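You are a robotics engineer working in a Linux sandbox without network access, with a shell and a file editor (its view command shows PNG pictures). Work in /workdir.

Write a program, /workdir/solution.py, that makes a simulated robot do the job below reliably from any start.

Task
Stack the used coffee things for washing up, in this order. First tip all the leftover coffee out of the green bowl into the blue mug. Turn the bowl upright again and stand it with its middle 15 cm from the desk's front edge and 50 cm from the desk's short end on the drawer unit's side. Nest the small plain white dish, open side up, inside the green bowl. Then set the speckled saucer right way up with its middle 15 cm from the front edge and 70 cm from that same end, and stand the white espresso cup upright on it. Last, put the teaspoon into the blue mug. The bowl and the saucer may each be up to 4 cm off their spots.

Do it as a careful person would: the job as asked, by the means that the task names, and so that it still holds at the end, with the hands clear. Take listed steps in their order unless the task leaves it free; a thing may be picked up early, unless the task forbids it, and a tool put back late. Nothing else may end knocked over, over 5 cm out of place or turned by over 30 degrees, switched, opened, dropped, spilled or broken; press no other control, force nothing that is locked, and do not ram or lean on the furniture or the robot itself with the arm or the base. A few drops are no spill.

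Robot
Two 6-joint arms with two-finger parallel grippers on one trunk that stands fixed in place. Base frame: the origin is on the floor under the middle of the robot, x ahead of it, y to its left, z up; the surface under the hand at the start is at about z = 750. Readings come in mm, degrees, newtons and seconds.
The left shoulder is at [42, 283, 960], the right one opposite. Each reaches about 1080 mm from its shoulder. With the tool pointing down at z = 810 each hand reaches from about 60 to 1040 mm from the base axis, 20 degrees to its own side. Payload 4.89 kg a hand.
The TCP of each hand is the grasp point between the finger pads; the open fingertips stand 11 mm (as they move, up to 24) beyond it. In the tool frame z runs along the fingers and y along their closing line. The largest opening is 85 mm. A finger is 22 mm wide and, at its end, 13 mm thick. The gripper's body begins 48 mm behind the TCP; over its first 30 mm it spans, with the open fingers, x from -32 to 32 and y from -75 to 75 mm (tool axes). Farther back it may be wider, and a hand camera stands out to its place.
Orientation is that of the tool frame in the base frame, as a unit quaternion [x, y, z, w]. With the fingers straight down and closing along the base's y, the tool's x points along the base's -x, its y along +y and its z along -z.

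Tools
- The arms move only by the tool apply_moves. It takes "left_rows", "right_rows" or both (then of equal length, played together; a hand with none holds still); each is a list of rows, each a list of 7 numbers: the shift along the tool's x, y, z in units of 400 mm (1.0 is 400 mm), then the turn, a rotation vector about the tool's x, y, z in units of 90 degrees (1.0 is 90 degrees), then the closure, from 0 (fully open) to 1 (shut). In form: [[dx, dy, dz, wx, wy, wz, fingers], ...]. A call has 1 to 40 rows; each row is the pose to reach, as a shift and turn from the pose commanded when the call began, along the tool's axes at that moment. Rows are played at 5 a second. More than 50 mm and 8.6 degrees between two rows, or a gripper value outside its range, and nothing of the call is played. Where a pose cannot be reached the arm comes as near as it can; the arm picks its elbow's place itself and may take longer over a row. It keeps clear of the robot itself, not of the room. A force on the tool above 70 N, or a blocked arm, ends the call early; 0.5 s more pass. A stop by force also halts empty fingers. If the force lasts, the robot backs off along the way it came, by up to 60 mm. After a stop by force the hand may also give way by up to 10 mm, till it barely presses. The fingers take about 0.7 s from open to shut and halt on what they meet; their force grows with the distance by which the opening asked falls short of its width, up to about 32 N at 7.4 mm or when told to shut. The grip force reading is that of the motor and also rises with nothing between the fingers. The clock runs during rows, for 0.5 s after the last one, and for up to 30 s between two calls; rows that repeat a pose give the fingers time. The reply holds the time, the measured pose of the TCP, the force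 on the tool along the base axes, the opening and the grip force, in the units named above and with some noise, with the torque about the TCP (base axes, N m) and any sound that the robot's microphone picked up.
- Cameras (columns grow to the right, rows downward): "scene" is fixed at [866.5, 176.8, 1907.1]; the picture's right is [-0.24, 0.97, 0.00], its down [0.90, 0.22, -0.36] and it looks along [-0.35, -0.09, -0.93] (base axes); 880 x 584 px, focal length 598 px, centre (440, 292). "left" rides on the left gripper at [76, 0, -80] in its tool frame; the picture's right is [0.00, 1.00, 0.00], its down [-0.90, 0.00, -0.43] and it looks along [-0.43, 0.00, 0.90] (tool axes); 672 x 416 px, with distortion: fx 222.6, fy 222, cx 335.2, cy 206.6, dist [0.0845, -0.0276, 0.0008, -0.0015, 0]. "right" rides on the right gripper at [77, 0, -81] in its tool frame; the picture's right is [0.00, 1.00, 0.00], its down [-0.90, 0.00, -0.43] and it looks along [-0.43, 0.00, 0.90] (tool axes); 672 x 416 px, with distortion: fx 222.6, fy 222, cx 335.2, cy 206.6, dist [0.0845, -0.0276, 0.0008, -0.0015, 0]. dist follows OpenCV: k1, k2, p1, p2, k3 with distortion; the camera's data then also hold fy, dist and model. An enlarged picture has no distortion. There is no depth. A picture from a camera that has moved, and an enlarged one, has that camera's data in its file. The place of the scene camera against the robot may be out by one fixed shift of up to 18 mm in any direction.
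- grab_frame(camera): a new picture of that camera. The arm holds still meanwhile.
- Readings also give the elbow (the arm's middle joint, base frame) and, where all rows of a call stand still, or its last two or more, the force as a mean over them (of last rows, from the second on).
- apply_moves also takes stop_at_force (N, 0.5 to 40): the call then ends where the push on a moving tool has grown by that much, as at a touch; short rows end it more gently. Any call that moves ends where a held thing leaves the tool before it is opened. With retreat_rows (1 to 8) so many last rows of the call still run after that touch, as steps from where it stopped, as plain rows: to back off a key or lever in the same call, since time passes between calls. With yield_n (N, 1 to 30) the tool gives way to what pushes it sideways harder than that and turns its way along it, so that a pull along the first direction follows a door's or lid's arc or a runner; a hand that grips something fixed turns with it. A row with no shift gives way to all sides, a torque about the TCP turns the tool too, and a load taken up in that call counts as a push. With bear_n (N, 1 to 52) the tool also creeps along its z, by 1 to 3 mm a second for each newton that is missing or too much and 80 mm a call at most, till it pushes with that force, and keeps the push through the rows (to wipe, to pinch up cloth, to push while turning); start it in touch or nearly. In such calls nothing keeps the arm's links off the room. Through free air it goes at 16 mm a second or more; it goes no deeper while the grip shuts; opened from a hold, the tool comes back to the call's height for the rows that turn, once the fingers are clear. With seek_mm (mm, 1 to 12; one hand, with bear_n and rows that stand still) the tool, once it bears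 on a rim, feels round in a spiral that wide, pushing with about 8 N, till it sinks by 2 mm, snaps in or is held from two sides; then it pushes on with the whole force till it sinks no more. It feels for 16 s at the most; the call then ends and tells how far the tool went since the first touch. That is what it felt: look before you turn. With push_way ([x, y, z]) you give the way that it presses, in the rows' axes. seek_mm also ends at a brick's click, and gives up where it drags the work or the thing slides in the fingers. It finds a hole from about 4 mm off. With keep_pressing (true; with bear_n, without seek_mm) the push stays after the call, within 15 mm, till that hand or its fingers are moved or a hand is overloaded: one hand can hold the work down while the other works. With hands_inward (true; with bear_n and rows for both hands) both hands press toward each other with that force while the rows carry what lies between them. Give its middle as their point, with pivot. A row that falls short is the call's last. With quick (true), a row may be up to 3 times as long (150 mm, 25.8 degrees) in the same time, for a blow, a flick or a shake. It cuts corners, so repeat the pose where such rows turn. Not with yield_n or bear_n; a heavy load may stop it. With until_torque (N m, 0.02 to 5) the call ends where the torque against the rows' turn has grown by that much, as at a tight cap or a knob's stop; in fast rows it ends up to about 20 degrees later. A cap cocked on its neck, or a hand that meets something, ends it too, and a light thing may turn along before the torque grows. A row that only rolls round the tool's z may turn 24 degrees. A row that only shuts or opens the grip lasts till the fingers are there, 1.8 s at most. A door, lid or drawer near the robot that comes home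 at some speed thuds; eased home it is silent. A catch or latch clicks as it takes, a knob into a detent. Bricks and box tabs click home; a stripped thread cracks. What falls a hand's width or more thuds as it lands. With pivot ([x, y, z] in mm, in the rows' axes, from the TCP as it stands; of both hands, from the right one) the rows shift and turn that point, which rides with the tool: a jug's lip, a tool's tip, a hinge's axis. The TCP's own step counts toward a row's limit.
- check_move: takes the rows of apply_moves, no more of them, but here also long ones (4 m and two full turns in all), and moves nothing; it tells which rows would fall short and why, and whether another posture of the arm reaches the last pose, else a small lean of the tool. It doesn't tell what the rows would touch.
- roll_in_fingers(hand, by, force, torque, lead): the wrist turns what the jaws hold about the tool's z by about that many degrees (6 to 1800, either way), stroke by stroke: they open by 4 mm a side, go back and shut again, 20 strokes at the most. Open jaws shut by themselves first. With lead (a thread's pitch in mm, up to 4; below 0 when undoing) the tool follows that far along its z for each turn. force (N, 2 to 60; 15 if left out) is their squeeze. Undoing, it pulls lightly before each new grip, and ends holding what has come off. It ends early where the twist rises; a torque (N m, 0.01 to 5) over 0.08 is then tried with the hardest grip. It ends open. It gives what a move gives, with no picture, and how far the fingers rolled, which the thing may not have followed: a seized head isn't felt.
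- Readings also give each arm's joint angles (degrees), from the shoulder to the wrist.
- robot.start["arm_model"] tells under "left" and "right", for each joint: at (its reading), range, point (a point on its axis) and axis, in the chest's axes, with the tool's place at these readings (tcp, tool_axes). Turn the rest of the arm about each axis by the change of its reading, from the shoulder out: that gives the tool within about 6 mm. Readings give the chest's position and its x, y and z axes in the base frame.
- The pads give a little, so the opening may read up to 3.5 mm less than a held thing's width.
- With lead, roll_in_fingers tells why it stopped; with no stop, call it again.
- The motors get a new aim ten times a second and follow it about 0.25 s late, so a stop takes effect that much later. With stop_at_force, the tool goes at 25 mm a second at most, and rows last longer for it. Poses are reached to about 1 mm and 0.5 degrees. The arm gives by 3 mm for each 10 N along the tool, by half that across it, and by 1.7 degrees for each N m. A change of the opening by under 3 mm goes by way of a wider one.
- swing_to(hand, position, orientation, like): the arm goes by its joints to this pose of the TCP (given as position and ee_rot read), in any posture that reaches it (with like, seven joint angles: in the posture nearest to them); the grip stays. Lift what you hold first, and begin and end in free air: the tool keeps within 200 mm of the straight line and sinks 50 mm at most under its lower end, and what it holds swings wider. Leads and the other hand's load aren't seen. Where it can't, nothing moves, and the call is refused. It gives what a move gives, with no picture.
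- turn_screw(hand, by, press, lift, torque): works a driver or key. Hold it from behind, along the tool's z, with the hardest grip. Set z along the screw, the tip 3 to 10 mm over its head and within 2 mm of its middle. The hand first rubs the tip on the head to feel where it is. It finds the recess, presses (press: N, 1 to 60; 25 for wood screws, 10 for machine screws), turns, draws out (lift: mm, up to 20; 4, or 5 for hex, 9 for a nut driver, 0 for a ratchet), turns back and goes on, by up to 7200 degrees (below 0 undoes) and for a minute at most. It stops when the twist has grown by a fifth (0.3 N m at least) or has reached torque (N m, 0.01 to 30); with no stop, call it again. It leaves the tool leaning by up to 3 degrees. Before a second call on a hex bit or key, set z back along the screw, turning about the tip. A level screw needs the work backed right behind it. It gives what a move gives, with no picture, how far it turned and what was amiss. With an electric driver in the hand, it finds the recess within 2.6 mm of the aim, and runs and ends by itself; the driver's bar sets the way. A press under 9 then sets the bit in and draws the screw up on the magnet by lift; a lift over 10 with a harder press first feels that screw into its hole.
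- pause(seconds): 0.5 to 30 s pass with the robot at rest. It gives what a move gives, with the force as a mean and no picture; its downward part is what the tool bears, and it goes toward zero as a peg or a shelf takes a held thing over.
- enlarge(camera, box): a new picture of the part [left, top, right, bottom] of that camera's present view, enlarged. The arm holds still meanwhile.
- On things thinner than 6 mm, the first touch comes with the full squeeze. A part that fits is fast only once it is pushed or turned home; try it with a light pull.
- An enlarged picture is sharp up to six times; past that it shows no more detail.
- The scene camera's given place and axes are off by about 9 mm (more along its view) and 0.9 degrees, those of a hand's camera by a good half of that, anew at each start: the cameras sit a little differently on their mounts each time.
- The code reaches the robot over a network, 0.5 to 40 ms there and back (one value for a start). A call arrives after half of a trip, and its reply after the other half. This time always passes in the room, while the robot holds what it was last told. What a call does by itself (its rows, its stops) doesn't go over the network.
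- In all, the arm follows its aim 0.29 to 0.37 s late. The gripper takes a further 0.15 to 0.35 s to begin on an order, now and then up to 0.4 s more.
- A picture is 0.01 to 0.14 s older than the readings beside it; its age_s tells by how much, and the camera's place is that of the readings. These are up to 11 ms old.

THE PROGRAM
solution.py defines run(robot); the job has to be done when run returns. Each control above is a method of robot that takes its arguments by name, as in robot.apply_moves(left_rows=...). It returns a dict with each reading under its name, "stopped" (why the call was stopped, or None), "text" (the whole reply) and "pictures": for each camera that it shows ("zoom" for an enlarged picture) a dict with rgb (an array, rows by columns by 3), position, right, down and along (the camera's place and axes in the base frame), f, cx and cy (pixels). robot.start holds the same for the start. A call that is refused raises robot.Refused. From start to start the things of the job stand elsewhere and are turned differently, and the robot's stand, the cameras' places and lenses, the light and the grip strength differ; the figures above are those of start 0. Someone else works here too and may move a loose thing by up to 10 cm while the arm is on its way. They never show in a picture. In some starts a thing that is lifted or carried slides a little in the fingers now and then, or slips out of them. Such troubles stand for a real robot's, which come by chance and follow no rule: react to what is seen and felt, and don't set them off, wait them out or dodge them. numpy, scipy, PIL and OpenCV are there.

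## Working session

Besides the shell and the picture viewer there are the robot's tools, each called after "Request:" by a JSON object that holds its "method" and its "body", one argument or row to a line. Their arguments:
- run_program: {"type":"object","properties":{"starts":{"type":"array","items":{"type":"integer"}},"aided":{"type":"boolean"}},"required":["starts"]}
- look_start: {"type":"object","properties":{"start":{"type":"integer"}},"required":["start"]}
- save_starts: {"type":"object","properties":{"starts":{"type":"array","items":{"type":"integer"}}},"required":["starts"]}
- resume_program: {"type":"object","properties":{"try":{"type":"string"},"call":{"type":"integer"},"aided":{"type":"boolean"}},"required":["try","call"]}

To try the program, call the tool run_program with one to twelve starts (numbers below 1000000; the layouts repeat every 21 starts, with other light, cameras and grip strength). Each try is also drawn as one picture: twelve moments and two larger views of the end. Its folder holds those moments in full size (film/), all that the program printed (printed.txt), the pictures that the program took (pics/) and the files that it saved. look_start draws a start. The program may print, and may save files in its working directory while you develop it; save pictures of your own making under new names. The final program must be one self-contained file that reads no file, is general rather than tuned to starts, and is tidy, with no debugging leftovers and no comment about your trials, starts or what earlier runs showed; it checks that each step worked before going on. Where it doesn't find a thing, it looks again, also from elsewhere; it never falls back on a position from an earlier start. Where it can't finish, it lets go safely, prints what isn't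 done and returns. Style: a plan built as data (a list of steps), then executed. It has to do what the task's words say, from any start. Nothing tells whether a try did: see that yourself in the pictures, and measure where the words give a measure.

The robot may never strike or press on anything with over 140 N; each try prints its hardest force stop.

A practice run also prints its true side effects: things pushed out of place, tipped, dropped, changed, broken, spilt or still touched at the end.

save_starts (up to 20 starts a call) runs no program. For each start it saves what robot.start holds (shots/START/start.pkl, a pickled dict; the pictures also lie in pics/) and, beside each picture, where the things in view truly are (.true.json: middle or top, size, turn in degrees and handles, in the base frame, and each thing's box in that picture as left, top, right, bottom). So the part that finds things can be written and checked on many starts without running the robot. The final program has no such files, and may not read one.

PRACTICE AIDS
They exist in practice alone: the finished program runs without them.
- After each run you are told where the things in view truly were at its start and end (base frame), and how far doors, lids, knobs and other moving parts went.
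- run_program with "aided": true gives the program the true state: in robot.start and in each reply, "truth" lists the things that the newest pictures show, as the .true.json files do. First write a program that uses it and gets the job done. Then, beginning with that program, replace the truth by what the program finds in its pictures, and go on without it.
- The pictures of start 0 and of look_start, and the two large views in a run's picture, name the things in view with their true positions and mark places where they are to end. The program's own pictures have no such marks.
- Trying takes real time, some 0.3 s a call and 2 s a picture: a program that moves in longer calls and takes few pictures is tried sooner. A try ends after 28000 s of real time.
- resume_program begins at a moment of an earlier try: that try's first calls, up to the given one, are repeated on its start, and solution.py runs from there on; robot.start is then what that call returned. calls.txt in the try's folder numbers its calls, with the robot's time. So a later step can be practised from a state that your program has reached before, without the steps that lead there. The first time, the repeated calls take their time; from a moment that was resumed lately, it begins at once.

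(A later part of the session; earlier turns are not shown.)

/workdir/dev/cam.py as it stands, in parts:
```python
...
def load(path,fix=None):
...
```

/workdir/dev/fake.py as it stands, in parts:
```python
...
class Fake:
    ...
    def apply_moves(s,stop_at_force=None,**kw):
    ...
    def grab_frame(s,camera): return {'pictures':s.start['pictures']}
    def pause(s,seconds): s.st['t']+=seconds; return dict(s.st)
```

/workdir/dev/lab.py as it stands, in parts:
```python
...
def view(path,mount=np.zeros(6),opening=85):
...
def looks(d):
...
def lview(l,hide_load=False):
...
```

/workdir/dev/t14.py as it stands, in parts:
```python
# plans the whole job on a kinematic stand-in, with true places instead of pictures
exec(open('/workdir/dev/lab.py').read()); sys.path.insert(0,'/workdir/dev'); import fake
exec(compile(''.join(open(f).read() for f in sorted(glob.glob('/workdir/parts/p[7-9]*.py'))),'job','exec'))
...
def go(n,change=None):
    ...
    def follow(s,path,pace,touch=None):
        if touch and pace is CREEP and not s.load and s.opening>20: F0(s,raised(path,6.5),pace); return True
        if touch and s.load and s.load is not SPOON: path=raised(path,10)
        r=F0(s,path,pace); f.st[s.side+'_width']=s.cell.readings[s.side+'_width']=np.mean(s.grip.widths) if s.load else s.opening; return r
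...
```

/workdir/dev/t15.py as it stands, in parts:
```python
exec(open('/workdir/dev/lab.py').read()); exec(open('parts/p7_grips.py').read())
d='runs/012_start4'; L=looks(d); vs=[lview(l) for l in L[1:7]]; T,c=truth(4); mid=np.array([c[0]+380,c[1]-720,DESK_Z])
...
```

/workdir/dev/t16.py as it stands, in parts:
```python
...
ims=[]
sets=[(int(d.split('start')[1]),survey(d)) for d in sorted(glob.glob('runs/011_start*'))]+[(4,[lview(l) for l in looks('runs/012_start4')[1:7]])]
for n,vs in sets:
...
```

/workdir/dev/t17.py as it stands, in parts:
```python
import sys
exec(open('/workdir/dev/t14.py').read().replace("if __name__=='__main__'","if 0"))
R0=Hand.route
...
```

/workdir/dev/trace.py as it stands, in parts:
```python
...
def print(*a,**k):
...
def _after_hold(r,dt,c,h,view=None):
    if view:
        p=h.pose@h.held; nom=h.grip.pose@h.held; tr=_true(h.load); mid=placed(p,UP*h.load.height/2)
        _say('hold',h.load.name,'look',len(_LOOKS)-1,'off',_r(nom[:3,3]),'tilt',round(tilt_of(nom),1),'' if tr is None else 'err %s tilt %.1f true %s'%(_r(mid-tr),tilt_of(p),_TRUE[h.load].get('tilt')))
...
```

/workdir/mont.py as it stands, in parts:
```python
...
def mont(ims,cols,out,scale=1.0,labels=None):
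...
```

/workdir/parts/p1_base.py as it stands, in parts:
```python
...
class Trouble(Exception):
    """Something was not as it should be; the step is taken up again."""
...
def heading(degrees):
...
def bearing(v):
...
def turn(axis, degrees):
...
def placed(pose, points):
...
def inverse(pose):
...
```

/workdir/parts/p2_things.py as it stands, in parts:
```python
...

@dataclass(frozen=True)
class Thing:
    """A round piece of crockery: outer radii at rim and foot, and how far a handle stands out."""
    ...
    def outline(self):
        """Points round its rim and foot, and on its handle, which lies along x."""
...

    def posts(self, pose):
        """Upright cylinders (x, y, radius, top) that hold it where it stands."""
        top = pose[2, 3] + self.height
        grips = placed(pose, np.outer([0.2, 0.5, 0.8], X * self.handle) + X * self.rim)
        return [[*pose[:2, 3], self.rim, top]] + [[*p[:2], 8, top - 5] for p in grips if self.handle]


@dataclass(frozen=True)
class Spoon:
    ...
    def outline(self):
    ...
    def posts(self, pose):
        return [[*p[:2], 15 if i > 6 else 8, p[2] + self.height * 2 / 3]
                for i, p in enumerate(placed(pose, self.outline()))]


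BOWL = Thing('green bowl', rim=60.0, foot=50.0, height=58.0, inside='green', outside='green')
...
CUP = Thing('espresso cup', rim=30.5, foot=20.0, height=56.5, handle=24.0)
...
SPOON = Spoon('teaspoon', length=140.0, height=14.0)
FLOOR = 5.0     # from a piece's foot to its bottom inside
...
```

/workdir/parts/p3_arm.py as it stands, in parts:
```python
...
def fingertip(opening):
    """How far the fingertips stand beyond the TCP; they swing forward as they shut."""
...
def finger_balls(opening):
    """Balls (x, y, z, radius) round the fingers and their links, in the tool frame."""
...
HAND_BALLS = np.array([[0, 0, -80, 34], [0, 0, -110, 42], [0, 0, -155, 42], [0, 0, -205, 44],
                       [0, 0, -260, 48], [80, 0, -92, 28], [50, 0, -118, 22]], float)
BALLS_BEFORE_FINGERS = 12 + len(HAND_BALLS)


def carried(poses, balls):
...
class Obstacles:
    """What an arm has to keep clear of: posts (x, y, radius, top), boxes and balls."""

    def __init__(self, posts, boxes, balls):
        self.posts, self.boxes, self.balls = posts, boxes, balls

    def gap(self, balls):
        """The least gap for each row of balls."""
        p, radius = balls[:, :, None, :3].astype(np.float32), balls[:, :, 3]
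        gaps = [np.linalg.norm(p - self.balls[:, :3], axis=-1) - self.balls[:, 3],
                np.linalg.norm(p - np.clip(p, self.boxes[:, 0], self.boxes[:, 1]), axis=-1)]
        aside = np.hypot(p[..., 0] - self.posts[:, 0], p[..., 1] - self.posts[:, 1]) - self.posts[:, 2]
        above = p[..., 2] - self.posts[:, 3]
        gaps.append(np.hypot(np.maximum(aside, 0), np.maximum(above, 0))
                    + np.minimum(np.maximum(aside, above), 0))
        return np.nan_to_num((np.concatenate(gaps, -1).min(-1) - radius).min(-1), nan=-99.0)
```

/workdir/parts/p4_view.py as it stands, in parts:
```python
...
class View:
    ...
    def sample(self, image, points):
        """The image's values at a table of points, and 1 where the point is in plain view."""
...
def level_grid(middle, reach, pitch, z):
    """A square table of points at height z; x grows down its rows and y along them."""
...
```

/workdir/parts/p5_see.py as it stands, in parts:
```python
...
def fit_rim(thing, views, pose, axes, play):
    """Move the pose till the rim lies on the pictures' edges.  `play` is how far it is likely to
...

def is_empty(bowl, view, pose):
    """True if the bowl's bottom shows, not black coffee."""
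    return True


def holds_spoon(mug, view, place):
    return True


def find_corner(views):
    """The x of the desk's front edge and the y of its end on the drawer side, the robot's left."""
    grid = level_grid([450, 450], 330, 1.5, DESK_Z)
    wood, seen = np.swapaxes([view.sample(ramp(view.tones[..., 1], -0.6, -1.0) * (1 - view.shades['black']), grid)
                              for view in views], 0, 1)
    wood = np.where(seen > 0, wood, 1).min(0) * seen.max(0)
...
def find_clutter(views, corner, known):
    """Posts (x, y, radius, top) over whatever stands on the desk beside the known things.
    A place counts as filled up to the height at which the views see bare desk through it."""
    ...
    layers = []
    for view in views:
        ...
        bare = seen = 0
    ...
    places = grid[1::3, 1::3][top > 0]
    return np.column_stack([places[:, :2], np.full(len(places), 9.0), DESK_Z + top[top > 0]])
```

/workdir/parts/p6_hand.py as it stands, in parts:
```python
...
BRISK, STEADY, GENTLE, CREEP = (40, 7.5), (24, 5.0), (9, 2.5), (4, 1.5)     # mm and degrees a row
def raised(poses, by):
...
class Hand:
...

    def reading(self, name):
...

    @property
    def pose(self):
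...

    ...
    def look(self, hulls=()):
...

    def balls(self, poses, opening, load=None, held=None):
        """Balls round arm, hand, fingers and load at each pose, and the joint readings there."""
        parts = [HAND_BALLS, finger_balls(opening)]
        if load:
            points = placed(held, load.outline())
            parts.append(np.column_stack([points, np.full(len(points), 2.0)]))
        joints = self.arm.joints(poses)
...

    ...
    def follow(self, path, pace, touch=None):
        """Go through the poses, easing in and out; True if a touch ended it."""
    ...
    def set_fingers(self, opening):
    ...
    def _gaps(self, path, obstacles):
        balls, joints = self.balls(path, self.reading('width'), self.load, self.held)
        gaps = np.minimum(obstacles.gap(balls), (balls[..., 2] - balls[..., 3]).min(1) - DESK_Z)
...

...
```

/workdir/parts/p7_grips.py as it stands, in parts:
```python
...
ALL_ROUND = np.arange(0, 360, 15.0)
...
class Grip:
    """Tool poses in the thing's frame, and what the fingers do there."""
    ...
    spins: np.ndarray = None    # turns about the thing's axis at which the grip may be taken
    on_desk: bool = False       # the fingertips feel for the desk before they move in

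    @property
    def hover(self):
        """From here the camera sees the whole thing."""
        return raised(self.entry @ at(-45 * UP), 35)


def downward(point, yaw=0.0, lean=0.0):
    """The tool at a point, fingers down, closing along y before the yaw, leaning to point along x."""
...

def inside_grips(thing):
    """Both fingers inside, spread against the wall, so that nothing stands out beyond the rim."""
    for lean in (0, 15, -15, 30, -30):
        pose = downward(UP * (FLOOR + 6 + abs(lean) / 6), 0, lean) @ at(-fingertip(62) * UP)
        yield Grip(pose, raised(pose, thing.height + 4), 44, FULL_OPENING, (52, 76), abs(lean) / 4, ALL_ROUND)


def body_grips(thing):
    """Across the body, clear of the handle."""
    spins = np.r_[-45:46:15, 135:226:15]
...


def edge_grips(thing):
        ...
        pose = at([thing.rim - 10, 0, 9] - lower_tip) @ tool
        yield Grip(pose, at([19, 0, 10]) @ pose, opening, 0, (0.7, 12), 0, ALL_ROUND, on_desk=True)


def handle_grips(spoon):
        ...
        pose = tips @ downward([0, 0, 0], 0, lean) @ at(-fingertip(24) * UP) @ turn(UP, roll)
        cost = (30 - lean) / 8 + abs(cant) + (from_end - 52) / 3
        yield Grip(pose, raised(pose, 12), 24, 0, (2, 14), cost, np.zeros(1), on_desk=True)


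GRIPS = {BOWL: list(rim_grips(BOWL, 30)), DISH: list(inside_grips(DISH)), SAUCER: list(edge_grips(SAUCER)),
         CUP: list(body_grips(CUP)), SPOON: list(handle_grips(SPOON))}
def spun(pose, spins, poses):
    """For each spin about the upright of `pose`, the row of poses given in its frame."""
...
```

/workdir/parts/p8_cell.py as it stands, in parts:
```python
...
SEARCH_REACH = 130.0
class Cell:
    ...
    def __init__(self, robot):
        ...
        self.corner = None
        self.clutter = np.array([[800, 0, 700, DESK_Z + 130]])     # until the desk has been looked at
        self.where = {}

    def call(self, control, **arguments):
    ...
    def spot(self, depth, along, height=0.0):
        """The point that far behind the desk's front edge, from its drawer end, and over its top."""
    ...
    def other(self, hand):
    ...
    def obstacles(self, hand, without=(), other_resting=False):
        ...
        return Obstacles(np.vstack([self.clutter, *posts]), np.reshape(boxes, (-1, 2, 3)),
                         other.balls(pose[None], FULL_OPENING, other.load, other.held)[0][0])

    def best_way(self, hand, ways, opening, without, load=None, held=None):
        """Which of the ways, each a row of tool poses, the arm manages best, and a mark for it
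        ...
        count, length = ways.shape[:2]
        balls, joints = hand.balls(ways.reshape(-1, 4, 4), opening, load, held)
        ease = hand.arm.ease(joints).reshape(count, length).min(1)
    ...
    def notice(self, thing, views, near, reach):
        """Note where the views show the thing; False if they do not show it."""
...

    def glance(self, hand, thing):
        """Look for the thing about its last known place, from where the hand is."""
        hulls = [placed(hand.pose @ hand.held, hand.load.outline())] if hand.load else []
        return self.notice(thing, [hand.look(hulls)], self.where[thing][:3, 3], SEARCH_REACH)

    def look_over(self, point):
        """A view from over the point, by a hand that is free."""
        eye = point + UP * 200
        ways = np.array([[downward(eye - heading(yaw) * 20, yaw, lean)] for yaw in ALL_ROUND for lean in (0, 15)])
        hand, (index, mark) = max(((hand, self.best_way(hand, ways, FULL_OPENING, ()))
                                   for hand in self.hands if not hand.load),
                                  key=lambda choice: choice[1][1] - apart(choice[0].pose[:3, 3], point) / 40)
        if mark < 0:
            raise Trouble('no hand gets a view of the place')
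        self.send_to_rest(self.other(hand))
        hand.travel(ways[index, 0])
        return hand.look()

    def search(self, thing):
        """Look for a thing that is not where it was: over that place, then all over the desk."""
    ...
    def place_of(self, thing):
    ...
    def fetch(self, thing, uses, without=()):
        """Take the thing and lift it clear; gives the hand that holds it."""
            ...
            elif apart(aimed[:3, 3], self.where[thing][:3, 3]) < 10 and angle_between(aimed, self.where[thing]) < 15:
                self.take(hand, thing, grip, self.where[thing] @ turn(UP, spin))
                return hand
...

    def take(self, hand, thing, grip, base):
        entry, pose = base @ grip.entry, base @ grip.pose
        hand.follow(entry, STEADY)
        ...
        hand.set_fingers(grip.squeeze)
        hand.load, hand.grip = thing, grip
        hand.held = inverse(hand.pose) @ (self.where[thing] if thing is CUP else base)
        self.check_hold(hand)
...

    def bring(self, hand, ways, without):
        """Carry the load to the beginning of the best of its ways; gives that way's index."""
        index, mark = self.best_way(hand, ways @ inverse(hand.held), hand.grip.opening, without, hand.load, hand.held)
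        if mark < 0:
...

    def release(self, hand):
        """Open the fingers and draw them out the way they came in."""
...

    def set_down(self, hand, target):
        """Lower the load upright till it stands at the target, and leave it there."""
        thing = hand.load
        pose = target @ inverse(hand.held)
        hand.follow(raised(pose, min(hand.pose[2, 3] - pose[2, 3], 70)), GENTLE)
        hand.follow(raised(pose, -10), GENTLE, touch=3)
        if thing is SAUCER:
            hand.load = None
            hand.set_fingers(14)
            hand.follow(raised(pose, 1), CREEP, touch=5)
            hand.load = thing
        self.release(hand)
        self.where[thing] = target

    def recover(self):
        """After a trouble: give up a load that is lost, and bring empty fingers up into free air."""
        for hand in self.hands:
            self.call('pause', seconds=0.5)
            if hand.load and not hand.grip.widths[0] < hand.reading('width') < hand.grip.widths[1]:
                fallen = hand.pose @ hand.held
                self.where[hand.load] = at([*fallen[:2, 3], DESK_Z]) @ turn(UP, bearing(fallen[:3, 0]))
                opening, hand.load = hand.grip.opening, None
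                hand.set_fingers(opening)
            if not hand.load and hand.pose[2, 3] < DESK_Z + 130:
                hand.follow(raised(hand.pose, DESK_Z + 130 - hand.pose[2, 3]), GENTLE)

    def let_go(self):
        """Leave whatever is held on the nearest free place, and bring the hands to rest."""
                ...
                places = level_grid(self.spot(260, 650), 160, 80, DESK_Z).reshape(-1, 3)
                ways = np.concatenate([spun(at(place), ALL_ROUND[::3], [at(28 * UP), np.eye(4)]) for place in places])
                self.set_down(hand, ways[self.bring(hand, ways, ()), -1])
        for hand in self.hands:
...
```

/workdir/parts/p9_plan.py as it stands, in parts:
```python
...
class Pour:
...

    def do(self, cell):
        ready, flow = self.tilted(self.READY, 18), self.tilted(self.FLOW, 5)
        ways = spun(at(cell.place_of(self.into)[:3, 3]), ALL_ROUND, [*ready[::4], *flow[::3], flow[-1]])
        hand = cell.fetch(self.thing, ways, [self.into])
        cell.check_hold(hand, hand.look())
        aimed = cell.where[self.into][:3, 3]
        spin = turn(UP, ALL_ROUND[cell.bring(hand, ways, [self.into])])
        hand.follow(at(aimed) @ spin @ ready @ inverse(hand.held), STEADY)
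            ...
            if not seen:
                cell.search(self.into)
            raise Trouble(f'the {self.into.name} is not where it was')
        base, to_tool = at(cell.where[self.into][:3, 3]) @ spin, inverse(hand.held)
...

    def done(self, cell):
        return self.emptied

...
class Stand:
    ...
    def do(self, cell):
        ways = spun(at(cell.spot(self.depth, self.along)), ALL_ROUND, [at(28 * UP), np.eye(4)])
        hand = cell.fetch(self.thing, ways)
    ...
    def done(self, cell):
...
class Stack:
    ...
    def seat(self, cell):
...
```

View /workdir/v/a.png

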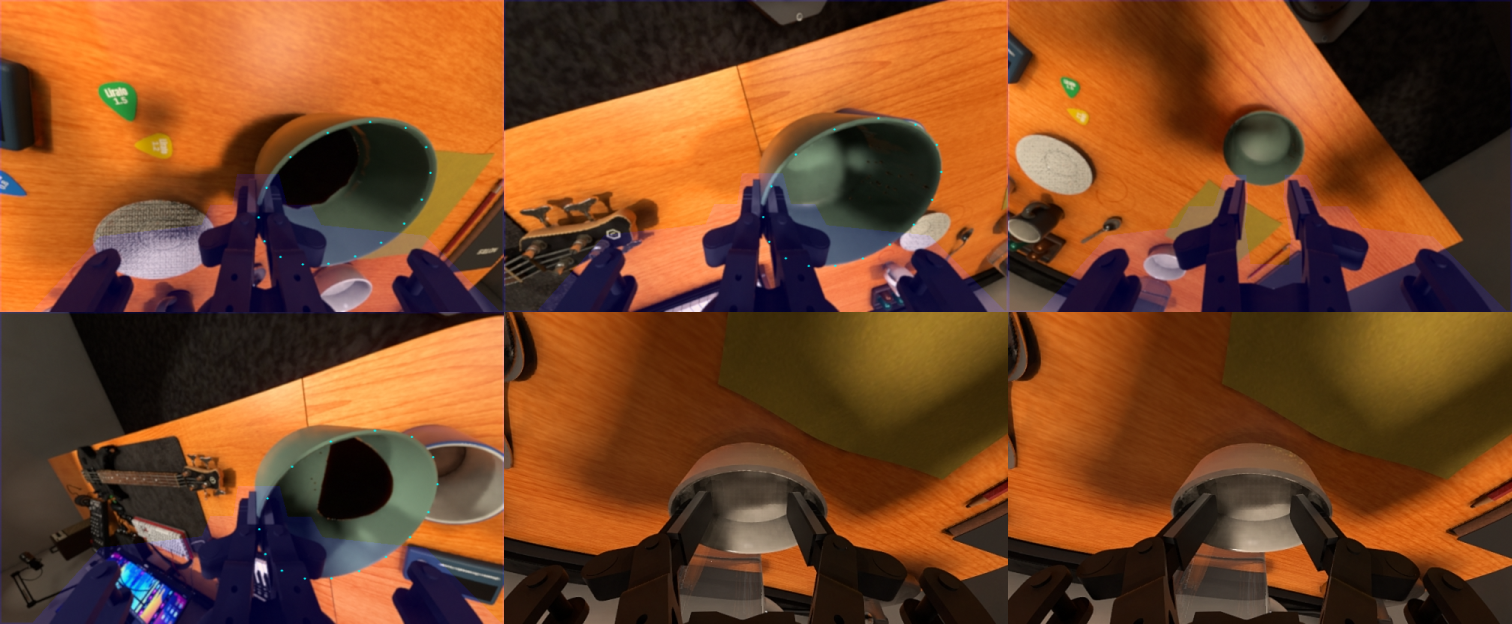

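```bash
cd /workdir; python - <<'EOF'
def sub(p,old,new,cnt=1):
    s=open(p).read(); assert s.count(old)>=1,(p,old); open(p,'w').write(s.replace(old,new))
def between(p,a,b,new):
    s=open(p).read(); i=s.index(a); j=s.index(b,i) if b else len(s); open(p,'w').write(s[:i]+new+s[j:])
# rings
between('parts/p2_things.py','    def posts(self, pose):\n        """Upright cyl','@dataclass(frozen=True)\nclass Spoon','''    def posts(self, pose):
        """Upright tubes (x, y, radius, half the wall's thickness, top) that hold it where it stands."""
        top = pose[2, 3] + self.height
        grips = placed(pose, np.outer([0.2, 0.5, 0.8], X * self.handle) + X * self.rim)
        return [[*pose[:2, 3], self.rim - 2, 2, top]] + [[*p[:2], 0, 8, top - 5] for p in grips if self.handle]


''')
sub('parts/p2_things.py',"[[*p[:2], 15 if i > 6","[[*p[:2], 0, 15 if i > 6")
sub('parts/p3_arm.py',"posts (x, y, radius, top), boxes","posts (upright tubes), boxes")
sub('parts/p3_arm.py',"""        aside = np.hypot(p[..., 0] - self.posts[:, 0], p[..., 1] - self.posts[:, 1]) - self.posts[:, 2]
        above = p[..., 2] - self.posts[:, 3]
""","""        x, y, tube, wall, top = np.float32(self.posts.T)
        aside, above = np.abs(np.hypot(p[..., 0] - x, p[..., 1] - y) - tube) - wall, p[..., 2] - top
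""")
sub('parts/p3_arm.py',"BALLS_BEFORE_FINGERS = 12 + len(HAND_BALLS)\n","BALLS_BEFORE_FINGERS = 12 + len(HAND_BALLS)\nCAMERA = np.array([76.5, 0, -80.5])\n")
sub('parts/p5_see.py',"Posts (x, y, radius, top) over","Posts over")
sub('parts/p5_see.py',"np.column_stack([places[:, :2], np.full(len(places), 9.0), DESK_Z + top[top > 0]])","np.column_stack([places[:, :2], np.tile([0, 9], (len(places), 1)), DESK_Z + top[top > 0]])")
between('parts/p5_see.py','def is_empty','def holds_spoon','''def is_empty(bowl, view, pose):
    """True if the part of the bowl's bottom that is in view is no darker than its wall, as coffee would be."""
    eye = placed(inverse(pose), view.eye)
    bottom = level_grid([0, 0], bowl.foot, 2, FLOOR + 2)
    at_rim = bottom + (eye - bottom) * (bowl.height - FLOOR) / (eye[2] - FLOOR)
    light, seen = view.sample(view.light, placed(pose, bottom))
    seen = ((seen > 0) & (np.linalg.norm(bottom[..., :2], axis=-1) < bowl.foot - 12)
            & (np.linalg.norm(at_rim[..., :2], axis=-1) < bowl.rim - 7))
    far_wall = heading(bearing(-eye) + np.arange(-60, 61, 5.0)[None]) * (bowl.rim - 6) + UP * (bowl.height - 14)
    wall = np.median(view.sample(view.light, placed(pose, far_wall))[0])
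    return seen.any() and np.mean(light[seen] < wall - 0.45) < 0.15


''')
# hand
sub('parts/p6_hand.py','''    def balls(self, poses, opening, load=None, held=None):
        """Balls round arm, hand, fingers and load at each pose, and the joint readings there."""
        parts = [HAND_BALLS, finger_balls(opening)]
        if load:
            points = placed(held, load.outline())
''','''    def balls(self, poses, opening):
        """Balls round arm, hand, fingers and load at each pose, and the joint readings there."""
        parts = [HAND_BALLS, finger_balls(opening)]
        if self.load:
            points = placed(self.held, self.load.outline() - UP * self.grip.droop)
''')
sub('parts/p6_hand.py',"self.balls(path, self.reading('width'), self.load, self.held)","self.balls(path, self.reading('width'))")
# grips
between('parts/p7_grips.py','    on_desk: bool','    @property','''    on_desk: bool = False       # the fingertips feel for the desk before they move in
    felt: bool = True           # the reading of the opening tells whether the thing is still there
    shove: float = 0.0          # how far the thing slides away from the fingers as they move in
    droop: float = 0.0          # how far its free side sinks once it is lifted

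''')
between('parts/p7_grips.py','def inside_grips','def body_grips','''def inside_grips(thing):
    """Both fingers inside, spread against the wall, so that nothing stands out beyond the rim."""
    spread = 2 * thing.rim - 30
    for lean in (0, 15, -15, 30, -30):
        pose = downward([lean / 8, 0, thing.height - 15], 0, lean) @ at(-fingertip(spread) * UP)
        yield Grip(pose, raised(pose, 36), 42, spread, (spread - 6, spread + 8), abs(lean) / 3, ALL_ROUND, felt=False)


''')
sub('parts/p7_grips.py',"(0.7, 12), 0, ALL_ROUND, on_desk=True)","(0.7, 12), 0, ALL_ROUND,\n                   on_desk=True, shove=9, droop=30)")
sub('parts/p7_grips.py',"cost = (30 - lean) / 8 +","cost = (30 - lean) / 5 +")
# cell
p='parts/p8_cell.py'
sub(p,"np.array([[800, 0, 700, DESK_Z + 130]])","np.array([[800, 0, 0, 700, DESK_Z + 130]])")
sub(p,"other.balls(pose[None], FULL_OPENING, other.load, other.held)","other.balls(pose[None], FULL_OPENING)")
sub(p,"def best_way(self, hand, ways, opening, without, load=None, held=None):","def best_way(self, hand, ways, opening, without):")
sub(p,"hand.balls(ways.reshape(-1, 4, 4), opening, load, held)","hand.balls(ways.reshape(-1, 4, 4), opening)")
sub(p,"hand.grip.opening, without, hand.load, hand.held)","hand.reading('width'), without)")
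between(p,'    def glance','    def look_over','''    def glance(self, hand, thing):
        """Look for the thing about its last known place, from where the hand is."""
        hulls = [placed(hand.pose @ hand.held, hand.load.outline())] if hand.load else []
        return self.notice(thing, [hand.look(hulls)], self.where[thing][:3, 3], SEARCH_REACH)

    def watch(self, hand, thing):
        """Carry the load to where the hand's camera sees the thing past it, and look for the thing anew."""
        top = at(self.place_of(thing)[:3, 3] + UP * thing.height)
        tool = inverse(hand.held)
        eye, way = placed(tool, CAMERA), tool[:3, 2]
        for heights in ((35, 90), (150,)):
            sighted = [eye - way * (eye[2] + height) / way[2] for height in heights]
            self.bring(hand, np.concatenate([spun(top, ALL_ROUND, [at(-point)]) for point in sighted]), ())
            if self.glance(hand, thing):
                return
        self.search(thing)

''')
between(p,'        hand.held = inverse(hand.pose) @ (self.where[thing] if','    def bring','''        hand.held = inverse(hand.pose) @ base @ at(-grip.shove * X) @ turn(UP, -spin)
        self.check_hold(hand)
        hand.follow(raised(hand.pose, 24 + grip.droop), GENTLE)
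        self.check_hold(hand, hand.look())

    def check_hold(self, hand, view=None):
        """Make sure that the load is still there, and with a view, see how it sits in the fingers."""
        thing, grip, pose = hand.load, hand.grip, hand.pose @ hand.held
        there = grip.widths[0] < hand.reading('width') < grip.widths[1]
        if there and view and not grip.on_desk:
            pinch = hand.pose @ at(UP * (fingertip(hand.reading('width')) - 10))
            pose, share = fit_rim(thing, [view], pose, pinch, np.array([2, 0.8, 3, 1.2, 4, 0.3]))
            there = share > 0.6 or grip.felt
            if share > 0.6:
                hand.held = inverse(hand.pose) @ pose
        if not there:
            self.where[thing] = at([*pose[:2, 3], DESK_Z]) @ turn(UP, bearing(pose[:3, 0]))
            hand.load = None
            hand.set_fingers(grip.opening)
            raise Trouble(f'the {thing.name} is not in the fingers')

''')
sub(p,"self.take(hand, thing, grip, self.where[thing] @ turn(UP, spin))","self.take(hand, thing, grip, spin)")
sub(p,"""    def take(self, hand, thing, grip, base):
""","""    def take(self, hand, thing, grip, spin):
        base = self.where[thing] @ turn(UP, spin)
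""")
sub(p,"hand.load, hand.grip = thing, grip\n","hand.load, hand.grip, hand.spin = thing, grip, spin\n")
sub(p,"hand.load, hand.grip, hand.spin = thing, grip, spin\n","hand.load, hand.grip = thing, grip\n")
sub(p,"base @ at(-grip.shove * X) @ turn(UP, -spin)","base @ at(-grip.shove * X) @ turn(UP, -spin if thing is CUP else 0)")
between(p,'    def release','    def let_go','''    def set_down(self, hand, target):
        """Lower the load upright till it stands at the target, and draw the fingers out the way they came in."""
        thing, grip = hand.load, hand.grip
        pose = target @ inverse(hand.held)
        hand.follow(raised(pose, min(hand.pose[2, 3] - pose[2, 3], 70)), GENTLE)
        hand.follow(raised(pose, -8), GENTLE, touch=3)
        hand.load, self.where[thing] = None, target
        if grip.droop:
            hand.set_fingers(14)
            hand.follow(raised(pose, 1), CREEP, touch=5)
        base = hand.pose @ inverse(grip.pose)
        hand.set_fingers(grip.opening)
        hand.follow(base @ grip.entry, GENTLE)
        hand.follow(base @ grip.hover, STEADY)

    def recover(self):
        """After a trouble: see whether a load is still held, and bring the fingers up into free air."""
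        self.call('pause', seconds=1)
        for hand in self.hands:
            if hand.load:
                with contextlib.suppress(Trouble):
                    self.check_hold(hand, hand.look())
            if not hand.load and hand.pose[2, 3] < DESK_Z + 130:
                hand.follow(raised(hand.pose, DESK_Z + 130 - hand.pose[2, 3]), GENTLE)

''')
sub(p,"""                ways = np.concatenate([spun(at(place), ALL_ROUND[::3], [at(28 * UP), np.eye(4)]) for place in places])
""","""                over = at(UP * (28 + hand.grip.droop))
                ways = np.concatenate([spun(at(place), ALL_ROUND[::3], [over, np.eye(4)]) for place in places])
""")
p='parts/p9_plan.py'
sub(p,"""        cell.check_hold(hand, hand.look())
        aimed = cell.where[self.into][:3, 3]
""","""        aimed = cell.where[self.into][:3, 3]
""")
sub(p,"""                cell.search(self.into)
""","""                cell.watch(hand, self.into)
""")
between(p,"        ways = spun(at(cell.spot(self.depth, self.along))","    def done(self, cell):\n        spot",'''        over = at(UP * (28 + GRIPS[self.thing][0].droop))
        ways = spun(at(cell.spot(self.depth, self.along)), ALL_ROUND, [over, np.eye(4)])
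        hand = cell.fetch(self.thing, ways)
        target = ways[cell.bring(hand, ways, ()), -1]
        cell.check_hold(hand, hand.look())
        cell.set_down(hand, target)

''')
between(p,"    def do(self, cell):\n        aimed = self.seat(cell)","    def done(self, cell):\n        seat",'''    def ways(self, cell):
        return spun(at(self.seat(cell)), ALL_ROUND, [at(UP * (self.onto.height + 16)), np.eye(4)])

    def do(self, cell):
        hand = cell.fetch(self.thing, self.ways(cell), [self.onto])
        cell.watch(hand, self.onto)
        ways = self.ways(cell)
        target = ways[cell.bring(hand, ways, [self.onto]), -1]
        cell.check_hold(hand, hand.look())
        cell.set_down(hand, target)

''')
between(p,"    def do(self, cell):\n        slant","    def done(self, cell):\n        mug",'''    def ways(self, cell):
        slant = turn(Y, 68) @ at(-X * self.thing.length / 2)
        over, inside = at([10, 0, self.into.height + 20]) @ slant, at([15, 0, 38]) @ slant
        return spun(at(cell.place_of(self.into)[:3, 3]), ALL_ROUND, [over, inside])

    def do(self, cell):
        hand = cell.fetch(self.thing, self.ways(cell))
        cell.watch(hand, self.into)
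        ways = self.ways(cell)
        inside = ways[cell.bring(hand, ways, ()), -1] @ inverse(hand.held)
        deeper = np.array([raised(inside, -depth) for depth in range(0, 25, 3)])
        clear = cell.obstacles(hand).gap(hand.balls(deeper, 20)[0]) > 2
        hand.follow(deeper[max(np.cumprod(clear).sum() - 1, 0)], GENTLE, touch=3)
        hand.load = None
        del cell.where[self.thing]
        hand.set_fingers(20)
        hand.follow([hand.pose @ at(-25 * UP), raised(hand.pose @ at(-50 * UP), 50)], GENTLE)

''')
sub('dev/t14.py',"""if touch and s.load and s.load is not SPOON: path=raised(path,10)""","""if touch and s.load and s.load is not SPOON: path=raised(path,8)""")
sub('dev/trace.py',"    if view:\n","    if view and h.load and not h.grip.on_desk:\n")
EOF
./build.sh trace; python - <<'EOF'
exec(open('/workdir/dev/lab.py').read().replace("p[1-6]","p[1-6]"))
for d,idx in (('runs/013_start4',(8,11,12)),('runs/012_start4',(8,15,19))):
  L=looks(d)
  for i in idx:
    l=L[i]; print(i,is_empty(BOWL,lview(l),l['tool']@l['held']))
EOF
(python dev/t14.py 0 1 2 3 4 5 6 7 8 9 10 > v/1.txt & python dev/t14.py 11 12 13 14 15 16 17 18 19 20 > v/2.txt; wait); cat v/1.txt v/2.txt | cut -c1-200
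```

```text
8 False
11 True
12 True
8 False
15 False
19 FalseTraceback (most recent call last):
  File "/workdir/dev/t14.py", line 26, in <module>
    for n in map(int,sys.argv[1:]): go(n)
                                    ~~^^^
  File "/workdir/dev/t14.py", line 23, in go
    t=time.time(); run(f); P0(n,'%ds %dcalls cpu %d'%(f.st['t'],f.calls,time.time()-t),*out,flush=True)
                   ~~~^^^
  File "job", line 529, in run
  File "job", line 516, in attempt
  File "job", line 529, in <lambda>
  File "/workdir/dev/t14.py", line 10, in survey
    s.corner=c; s.where=dict(T); s.clutter=CL+[*d,0]
                                           ~~^~~~~~~
ValueError: operands could not be broadcast together with shapes (162,5) (4,) 
Traceback (most recent call last):
  File "/workdir/dev/t14.py", line 26, in <module>
    for n in map(int,sys.argv[1:]): go(n)
                                    ~~^^^
  File "/workdir/dev/t14.py", line 23, in go
    t=time.time(); run(f); P0(n,'%ds %dcalls cpu %d'%(f.st['t'],f.calls,time.time()-t),*out,flush=True)
                   ~~~^^^
  File "job", line 529, in run
  File "job", line 516, in attempt
  File "job", line 529, in <lambda>
  File "/workdir/dev/t14.py", line 10, in survey
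    s.corner=c; s.where=dict(T); s.clutter=CL+[*d,0]
                                           ~~^~~~~~~
ValueError: operands could not be broadcast together with shapes (162,5) (4,) 
```

```bash
cd /workdir; sed -i 's/s.clutter=CL+\[\*d,0\]/s.clutter=CL+[*d,0,0]/' dev/t14.py; cat > dev/all14.sh <<'EOF'
cd /workdir; (python dev/t14.py 0 1 2 3 4 5 6 7 8 9 10 > v/1.txt & python dev/t14.py 11 12 13 14 15 16 17 18 19 20 > v/2.txt; wait); cat v/1.txt v/2.txt | cut -c1-200
EOF
sh dev/all14.sh
```

```text
0 172s 76calls cpu 6 bowl:r0/165 dish:l1/135 saucer:l1/195 cup:r2/0 teaspoon:r10/0
1 175s 77calls cpu 5 bowl:r3/60 dish:l1/135 saucer:l1/195 cup:r1/180 teaspoon:l15/0
2 173s 77calls cpu 5 bowl:r3/120 dish:l1/135 saucer:r0/270 cup:r1/210 teaspoon:r18/0
3 170s 76calls cpu 5 bowl:r3/45 dish:l1/165 saucer:l0/285 cup:r1/180 teaspoon:r0/0
4 179s 77calls cpu 6 bowl:r0/345 dish:l1/120 saucer:l1/195 cup:r1/180 teaspoon:l21/0
5 179s 77calls cpu 6 bowl:r0/75 dish:l1/135 saucer:l0/285 cup:r1/180 teaspoon:l15/0
6 173s 76calls cpu 7 bowl:r3/330 dish:l3/180 saucer:l0/285 cup:r0/180 teaspoon:r0/0
7 176s 77calls cpu 7 bowl:r0/75 dish:l2/330 saucer:l0/285 cup:r1/0 teaspoon:l13/0
8 177s 77calls cpu 6 bowl:r3/330 dish:l2/330 saucer:l0/285 cup:r1/180 teaspoon:l13/0
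9 176s 77calls cpu 5 bowl:r0/345 dish:l1/120 saucer:l0/285 cup:r1/135 teaspoon:l13/0
10 169s 76calls cpu 4 bowl:r0/345 dish:l1/120 saucer:l1/195 cup:r1/180 teaspoon:r1/0
11 174s 76calls cpu 5 bowl:r3/330 dish:l1/135 saucer:r0/285 cup:r2/0 teaspoon:r0/0
12 179s 78calls cpu 4 bowl:r3/60 dish:l1/120 saucer:l1/195 cup:r1/180 teaspoon:l0/0
13 170s 76calls cpu 5 bowl:r0/270 dish:l1/135 saucer:l1/195 cup:r0/180 teaspoon:r18/0
14 176s 77calls cpu 4 bowl:r3/330 dish:l1/120 saucer:l1/195 cup:r1/180 teaspoon:l15/0
15 176s 77calls cpu 6 bowl:r3/330 dish:l1/135 saucer:l1/195 cup:r1/180 teaspoon:l0/0
16 179s 77calls cpu 5 bowl:r3/30 dish:l1/135 saucer:l1/195 cup:r0/180 teaspoon:l15/0
17 171s 76calls cpu 4 bowl:r3/315 dish:l3/15 saucer:l0/285 cup:r1/135 teaspoon:r1/0
18 172s 76calls cpu 5 bowl:r3/45 dish:l3/240 saucer:l0/285 cup:r1/180 teaspoon:r1/0
19 178s 78calls cpu 5 bowl:r0/30 dish:l1/135 saucer:l0/285 cup:r1/180 teaspoon:l15/0
20 170s 76calls cpu 6 bowl:r0/345 dish:l1/120 saucer:l0/285 cup:r1/180 teaspoon:r1/0
```

Request:
{"method": "run_program", "body": {
  "starts": [4],
  "aided": true
}}

```text
start 4: the program ran to its end; ended at 164 s after 75 calls; force stops 0; side effects: none; picture: runs/015_start4/film.png
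truly, at the start (base frame, mm): slop bowl middle [670.0, 55.0, 779.0], turned -90.0 degrees; mug middle [490.0, -270.0, 797.0], turned -75.0 degrees; side desk top top [550.0, 100.0, 750.0], turned -90.0 degrees; sugar dish middle [885.0, 210.0, 765.0], turned -90.0 degrees; saucer middle [795.0, -75.0, 758.0], turned -90.0 degrees; espresso cup middle [910.0, -150.0, 778.0], turned -130.0 degrees; teaspoon middle [916.0, 49.0, 757.0], turned 168.0 degrees
truly, at the end (base frame, mm): slop bowl middle [503.0, 150.0, 779.0], turned -72.0 degrees; mug middle [490.0, -270.0, 797.0], turned -75.0 degrees; side desk top top [550.0, 100.0, 750.0], turned -90.0 degrees; sugar dish middle [503.0, 149.0, 769.0], turned -60.0 degrees; saucer middle [795.0, -75.0, 758.0], turned -90.0 degrees; espresso cup middle [910.0, -150.0, 778.0], turned -130.0 degrees; teaspoon middle [916.0, 49.0, 757.0], turned 168.0 degrees; a tuning key middle [469.0, -649.0, 773.0], turned to -0.0 degrees (shut 0.0, open 540.0); e tuning key middle [458.0, -701.0, 773.0], turned to -0.0 degrees (shut 0.0, open 540.0); d tuning key middle [556.0, -638.0, 773.0], turned to 0.0 degrees (shut 0.0, open 540.0); g tuning key middle [569.0, -693.0, 773.0], turned to 0.0 degrees (shut 0.0, open 540.0)
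truly, parts that move: tuner power button slides from 0 (shut) to 2 (open) mm: -0 at the start, -0 to -0 on the way, -0 at the end; bass c piano key slides from 0 (shut) to 6 (open) mm: -0 at the start, -0 to -0 on the way, -0 at the end; bass d piano key slides from 0 (shut) to 6 (open) mm: -0 at the start, -0 to -0 on the way, -0 at the end; bass e piano key slides from 0 (shut) to 6 (open) mm: -0 at the start, -0 to -0 on the way, -0 at the end; bass f piano key slides from 0 (shut) to 6 (open) mm: -0 at the start, -0 to -0 on the way, -0 at the end; bass c sharp piano key slides from 0 (shut) to 6 (open) mm: -0 at the start, -0 to -0 on the way, -0 at the end; a tuning key turns from 0 (shut) to 540 (open) degrees: -0 at the start, -0 to -0 on the way, -0 at the end; d tuning key turns from 0 (shut) to 540 (open) degrees: 0 at the start, 0 to 0 on the way, 0 at the end
done: tip the coffee out of the green bowl into the blue mug
done: stand the green bowl 15 cm from the front edge and 50 cm from the end
stand the white dish in the green bowl: stopped in row 5 (left hand): the held thing left the tool; the commanded pose is now the measured one
stand the white dish in the green bowl: the fingers met something on their way to the white dish
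stand the white dish in the green bowl: the fingers met something on their way to the white dish
NOT DONE: stand the white dish in the green bowl
NOT DONE: stand the saucer 15 cm from the front edge and 70 cm from the end
NOT DONE: stand the espresso cup in the saucer
NOT DONE: put the teaspoon into the blue mug
```

```bash
cd /workdir; awk '$1>88' runs/015_start4/trace.txt | cut -c1-190
```

```text
  90.2     r apply 26 [535.0, 101.0, 830.0] w 2.8 ff 18.9 F [1.0, -0.5, -0.4] 
  90.2 hold green bowl look 12 off [-1.9, -3.3, 3.0] tilt 1.9 err [-2.5, -0.7, 1.5] tilt 0.3 true 1
  91.1     r apply 1 [533.0, 100.0, 830.0] w 2.8 ff 19.1 F [-0.3, 0.1, -0.7] 
  93.3     r apply 7 [533.0, 101.0, 802.0] w 2.8 ff 18.3 F [0.8, -0.7, 1.0] stopped in row 7 (right hand): the force on the tool changed by as much as was asked; the commanded pose now l
  94.8     r apply 1 [533.0, 101.0, 802.0] w 34.2 ff 0.0 F [-0.1, 0.4, -1.5] 
  96.8     r apply 7 [536.0, 96.0, 844.0] w 34.2 ff 0.1 F [-0.6, -0.5, 0.3] 
  98.7     r apply 6 [540.0, 92.0, 924.0] w 34.2 ff 0.0 F [0.9, -0.1, -0.4] 
 100.5     r apply 5 [485.0, 134.0, 949.0] w 34.2 ff 0.0 F [0.1, -0.3, 0.3] 
 100.5 find green bowl look 13 0.1s ([499.8, 148.7, 750.0], -60) err [-2.2, -1.3] yaw 12 tilt 0
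 100.5 >>> done: stand the green bowl 15 cm from the front edge and 50 cm from the end
 100.5 grip white dish left # 1 spin 30.0 0.1s
 105.7     r apply 21 [329.0, -560.0, 1121.0] w 34.2 ff 0.0 F [-0.8, 0.1, -0.2] 
 110.4     l apply 18 [870.0, 200.0, 898.0] w 42.3 ff 0.0 F [0.6, 0.2, -0.8] 
 110.4 find white dish look 14 0.1s ([885.9, 209.5, 750.0], 0) err [0.9, -0.5] yaw 90 tilt 0
 112.3     l apply 6 [883.0, 208.0, 819.0] w 42.3 ff 0.1 F [-0.5, -0.2, -0.3] 
 114.6     l apply 6 [884.0, 209.0, 784.0] w 42.3 ff 0.2 F [0.8, 0.0, -0.1] 
 115.8     l apply 1 [884.0, 209.0, 783.0] w 65.1 ff 0.0 F [0.3, 0.0, -1.2] 
 117.5     l apply 5 [884.0, 208.0, 807.0] w 65.1 ff 0.1 F [-0.2, 0.0, -1.4] 
 117.5 hold white dish look 15 off [-0.6, -0.2, 0.8] tilt 0.7 err [0.9, 0.1, -0.0] tilt 0.6 true 0
 122.1     l apply 18 [521.0, 192.0, 929.0] w 65.1 ff 0.1 F [0.1, -0.1, -0.2] 
 122.1 find green bowl look 16 0.1s ([503.1, 149.7, 750.0], -60) err [1.1, -0.3] yaw 12 tilt 0
 124.2     l apply 6 [502.0, 149.0, 861.0] w 65.1 ff 0.0 F [0.4, 0.7, -1.5] 
 124.2 hold white dish look 17 off [-0.4, -0.7, 0.5] tilt 0.6 err [1.2, 1.2, -0.9] tilt 0.5 true 1
 125.1     l apply 1 [501.0, 148.0, 858.0] w 65.1 ff 0.0 F [0.1, -0.5, -0.5] 
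 129.1     l apply 11 [502.0, 148.0, 786.0] w 65.4 ff 0.0 F [0.2, -0.3, 0.9] stopped in row 11 (left hand): the force on the tool changed by as much as was asked; the commanded pose now l
 134.7     l apply 1 [502.0, 148.0, 791.0] w 51.3 ff 8.6 F [-0.9, -0.5, 13.7] 
 136.1     l apply 6 [502.0, 149.0, 798.0] w 42.3 ff 0.1 F [1.6, 0.4, -0.8] stopped in row 5 (left hand): the held thing left the tool; the commanded pose is now the measured one
 136.1 >>> stand the white dish in the green bowl: stopped in row 5 (left hand): the held thing left the tool; the commanded pose is now the measured one
 140.7     l apply 12 [501.0, 149.0, 880.0] w 42.3 ff 0.0 F [-0.6, -0.9, 0.8] 
 140.7 grip white dish left # 0 spin 0.0 0.5s
 142.7     l apply 4 [503.0, 150.0, 905.0] w 42.3 ff 0.2 F [0.4, -0.3, 0.7] 
 142.7 find white dish look 18 0.1s ([503.2, 147.9, 755.0], 60) err [1.2, -1.1] yaw 120 tilt 0
 144.6     l apply 6 [503.0, 148.0, 825.0] w 42.3 ff 0.1 F [-1.0, -0.6, -0.3] 
 146.9     l apply 7 [503.0, 148.0, 794.0] w 42.3 ff 0.2 F [-0.7, -0.5, 1.2] stopped in row 7 (left hand): the force on the tool changed by as much as was asked; the commanded pose now li
 146.9 >>> stand the white dish in the green bowl: the fingers met something on their way to the white dish
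 151.5     l apply 12 [504.0, 148.0, 880.0] w 42.3 ff 0.0 F [-0.9, -0.2, -1.4] 
 151.5 grip white dish left # 0 spin 0.0 0.3s
 152.7     l apply 1 [503.0, 147.0, 905.0] w 42.3 ff 0.2 F [-0.2, 0.1, -0.5] 
 152.7 find white dish look 19 0.1s ([503.8, 148.0, 755.0], 60) err [0.8, -1.0] yaw 120 tilt 0
 154.7     l apply 6 [504.0, 148.0, 824.0] w 42.3 ff 0.1 F [1.1, 0.3, 0.3] 
 157.0     l apply 6 [504.0, 149.0, 794.0] w 42.3 ff 0.3 F [0.4, 0.7, 1.3] stopped in row 6 (left hand): the force on the tool changed by as much as was asked; the commanded pose now li
 157.0 >>> stand the white dish in the green bowl: the fingers met something on their way to the white dish
 161.5     l apply 12 [503.0, 149.0, 881.0] w 42.3 ff 0.1 F [-0.1, -0.5, 1.8] 
 164.3     l apply 10 [391.0, 350.0, 1100.0] w 42.3 ff 0.1 F [-0.8, 1.1, -0.7] 
 164.3 >>> NOT DONE: stand the white dish in the green bowl
 164.3 >>> NOT DONE: stand the saucer 15 cm from the front edge and 70 cm from the end
 164.3 >>> NOT DONE: stand the espresso cup in the saucer
 164.3 >>> NOT DONE: put the teaspoon into the blue mug
```

```bash
cd /workdir; python - <<'EOF'
exec(open('/workdir/dev/lab.py').read())
L=looks('runs/015_start4')
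ims=[cv2.imread(L[i]['path']+'.png') for i in (16,17,18)]
mont(ims,3,'v/a.png',0.75)
print([t for t in L[18]['truth'] if t['name'] in ('slop bowl','sugar dish')])
EOF
ls runs/015_start4/film; grep -n "" runs/015_start4/calls.txt | sed -n '55,68p'
```

```text
[{'name': 'slop bowl', 'centre': [502.0, 150.0, 779.0], 'size': [122.0, 119.0, 58.0], 'yaw': -72.0, 'tilt': 0, 'foot_top_z': [750.0, 808.0]}, {'name': 'sugar dish', 'centre': [502.0, 149.0, 769.0], 'size': [96.0, 94.0, 31.0], 'yaw': -60.0, 'tilt': 0, 'foot_top_z': [754.0, 785.0]}]
00_0s.png
01_12s.png
02_24s.png
03_49s.png
04_61s.png
05_74s.png
06_90s.png
07_106s.png
08_122s.png
09_136s.png
10_153s.png
11_164s.png
55:55 124.2 s apply_moves
56:56 124.2 s grab_frame
57:57 125.1 s apply_moves
58:58 129.1 s apply_moves
59:59 134.7 s apply_moves
60:60 136.1 s apply_moves
61:61 137.6 s pause
62:62 140.7 s apply_moves
63:63 142.7 s apply_moves
64:64 142.7 s grab_frame
65:65 144.6 s apply_moves
66:66 146.9 s apply_moves
67:67 148.4 s pause
68:68 151.5 s apply_moves
```

View /workdir/v/a.png

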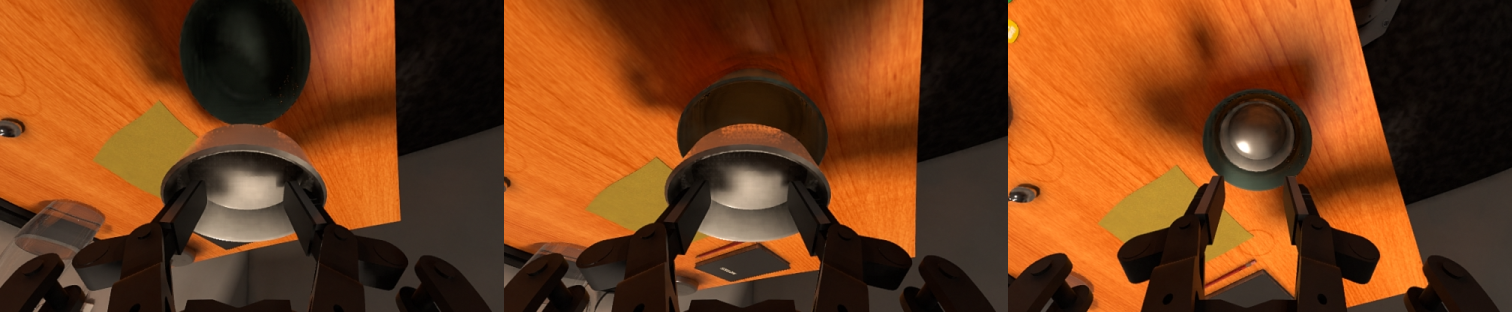

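```bash
cd /workdir; cat > dev/e8.py <<'EOF'
import numpy as np
from scipy.spatial.transform import Rotation as R
def run(robot):
    st=dict(robot.start); st.update(robot.pause(seconds=0.5))
    def mv(d,op,n=1,**k):
        Q=R.from_quat(st['left_ee_rot']); v=Q.inv().apply(d)/400
        r=robot.apply_moves(left_rows=[[*(v*(i+1)/n),0,0,0,1-op/85] for i in range(n)],**k); st.update(r)
        print(d,op,np.round(r['left_position'],1),'w',r['left_width'],r['left_finger_force'],r['left_wrist_force'],r['left_ft_torque'],(r['stopped'] or '')[:20])
    for op in (42,54,25,5):
        mv([0,0,815-st['left_position'][2]],op,3); mv([0,0,-45],op,15,stop_at_force=4)
        if op==42: robot.grab_frame(camera='left'); robot.enlarge(camera='scene',box=[380,200,620,400])
EOF
cp dev/e8.py solution.py
```

```text
(no output)
```

Request:
{"method": "resume_program", "body": {
  "try": "runs/015_start4",
  "call": 65
}}

```text
start 4: the program ran to its end; ended at 162 s after 11 calls; force stops 0; side effects: sugar dish is still touched; picture: runs/016_start4/film.png
truly, at the start (base frame, mm): slop bowl middle [670.0, 55.0, 779.0], turned -90.0 degrees; mug middle [490.0, -270.0, 797.0], turned -75.0 degrees; side desk top top [550.0, 100.0, 750.0], turned -90.0 degrees; sugar dish middle [885.0, 210.0, 765.0], turned -90.0 degrees; saucer middle [795.0, -75.0, 758.0], turned -90.0 degrees; espresso cup middle [910.0, -150.0, 778.0], turned -130.0 degrees; teaspoon middle [916.0, 49.0, 757.0], turned 168.0 degrees
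truly, at the end (base frame, mm): slop bowl middle [502.0, 150.0, 779.0], turned -72.0 degrees; mug middle [490.0, -270.0, 797.0], turned -75.0 degrees; side desk top top [550.0, 100.0, 750.0], turned -90.0 degrees; sugar dish middle [503.0, 148.0, 769.0], turned -60.0 degrees; saucer middle [795.0, -75.0, 758.0], turned -90.0 degrees; espresso cup middle [910.0, -150.0, 778.0], turned -130.0 degrees; teaspoon middle [916.0, 49.0, 757.0], turned 168.0 degrees; cleaning cloth middle [728.0, 243.0, 751.0]; pick middle [685.0, -92.0, 751.0], turned 9.0 degrees; pick middle [651.0, -115.0, 751.0], turned 112.0 degrees; pencil middle [730.0, 400.0, 754.0], turned 7.0 degrees; top drawer unit drawer middle [623.0, 330.0, 503.0], slid to 0.0 (shut 0.0, open 455.0); a tuning key middle [469.0, -649.0, 773.0], turned to -0.0 degrees (shut 0.0, open 540.0); e tuning key middle [458.0, -701.0, 773.0], turned to -0.0 degrees (shut 0.0, open 540.0); chromatic tuner middle [665.0, -220.0, 758.0], turned -96.0 degrees; d tuning key middle [556.0, -638.0, 773.0], turned to 0.0 degrees (shut 0.0, open 540.0)
truly, parts that move: tuner power button slides from 0 (shut) to 2 (open) mm: -0 at the start, -0 to -0 on the way, -0 at the end; a tuning key turns from 0 (shut) to 540 (open) degrees: -0 at the start, -0 to -0 on the way, -0 at the end; e tuning key turns from 0 (shut) to 540 (open) degrees: -0 at the start, -0 to -0 on the way, -0 at the end; d tuning key turns from 0 (shut) to 540 (open) degrees: 0 at the start, 0 to 0 on the way, 0 at the end; g tuning key turns from 0 (shut) to 540 (open) degrees: 0 at the start, 0 to 0 on the way, 0 at the end; bass c piano key slides from 0 (shut) to 6 (open) mm: -0 at the start, -0 to -0 on the way, -0 at the end; bass d piano key slides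 from 0 (shut) to 6 (open) mm: -0 at the start, -0 to -0 on the way, -0 at the end; bass e piano key slides from 0 (shut) to 6 (open) mm: -0 at the start, -0 to -0 on the way, -0 at the end
[0, 0, -10.100000000000023] 42 [503.3 148.2 815.3] w 42.3 0.0 [-0.8, -0.2, 0.1] [0.04, 0.02, 0.0] 
[0, 0, -45] 42 [503.4 148.3 793.8] w 42.9 0.5 [-0.4, -0.2, 2.3] [-0.09, -0.11, 0.01] stopped in row 10 (l
[0, 0, 21.200000000000045] 54 [503.5 148.1 815.1] w 54.8 0.1 [-0.1, -0.9, 1.7] [-0.04, 0.02, 0.02] 
[0, 0, -45] 54 [503.2 148.2 789.4] w 54.8 0.1 [0.1, 0.5, 1.6] [0.03, 0.07, -0.05] stopped in row 11 (l
[0, 0, 25.600000000000023] 25 [503.3 148.2 815.4] w 25.6 0.0 [-0.6, 0.1, -0.3] [0.02, -0.04, 0.01] 
[0, 0, -45] 25 [503.1 147.8 781.7] w 24.9 0.0 [-0.8, 0.6, 0.2] [-0.02, -0.01, -0.03] stopped in row 14 (l
[0, 0, 33.299999999999955] 5 [503.  148.1 814.7] w 4.7 0.1 [-0.4, -0.6, -0.4] [-0.02, 0.02, 0.04] 
[0, 0, -45] 5 [503.  148.  782.1] w 4.7 0.2 [-1.1, 0.0, 1.2] [0.04, 0.04, 0.01] stopped in row 13 (l
```

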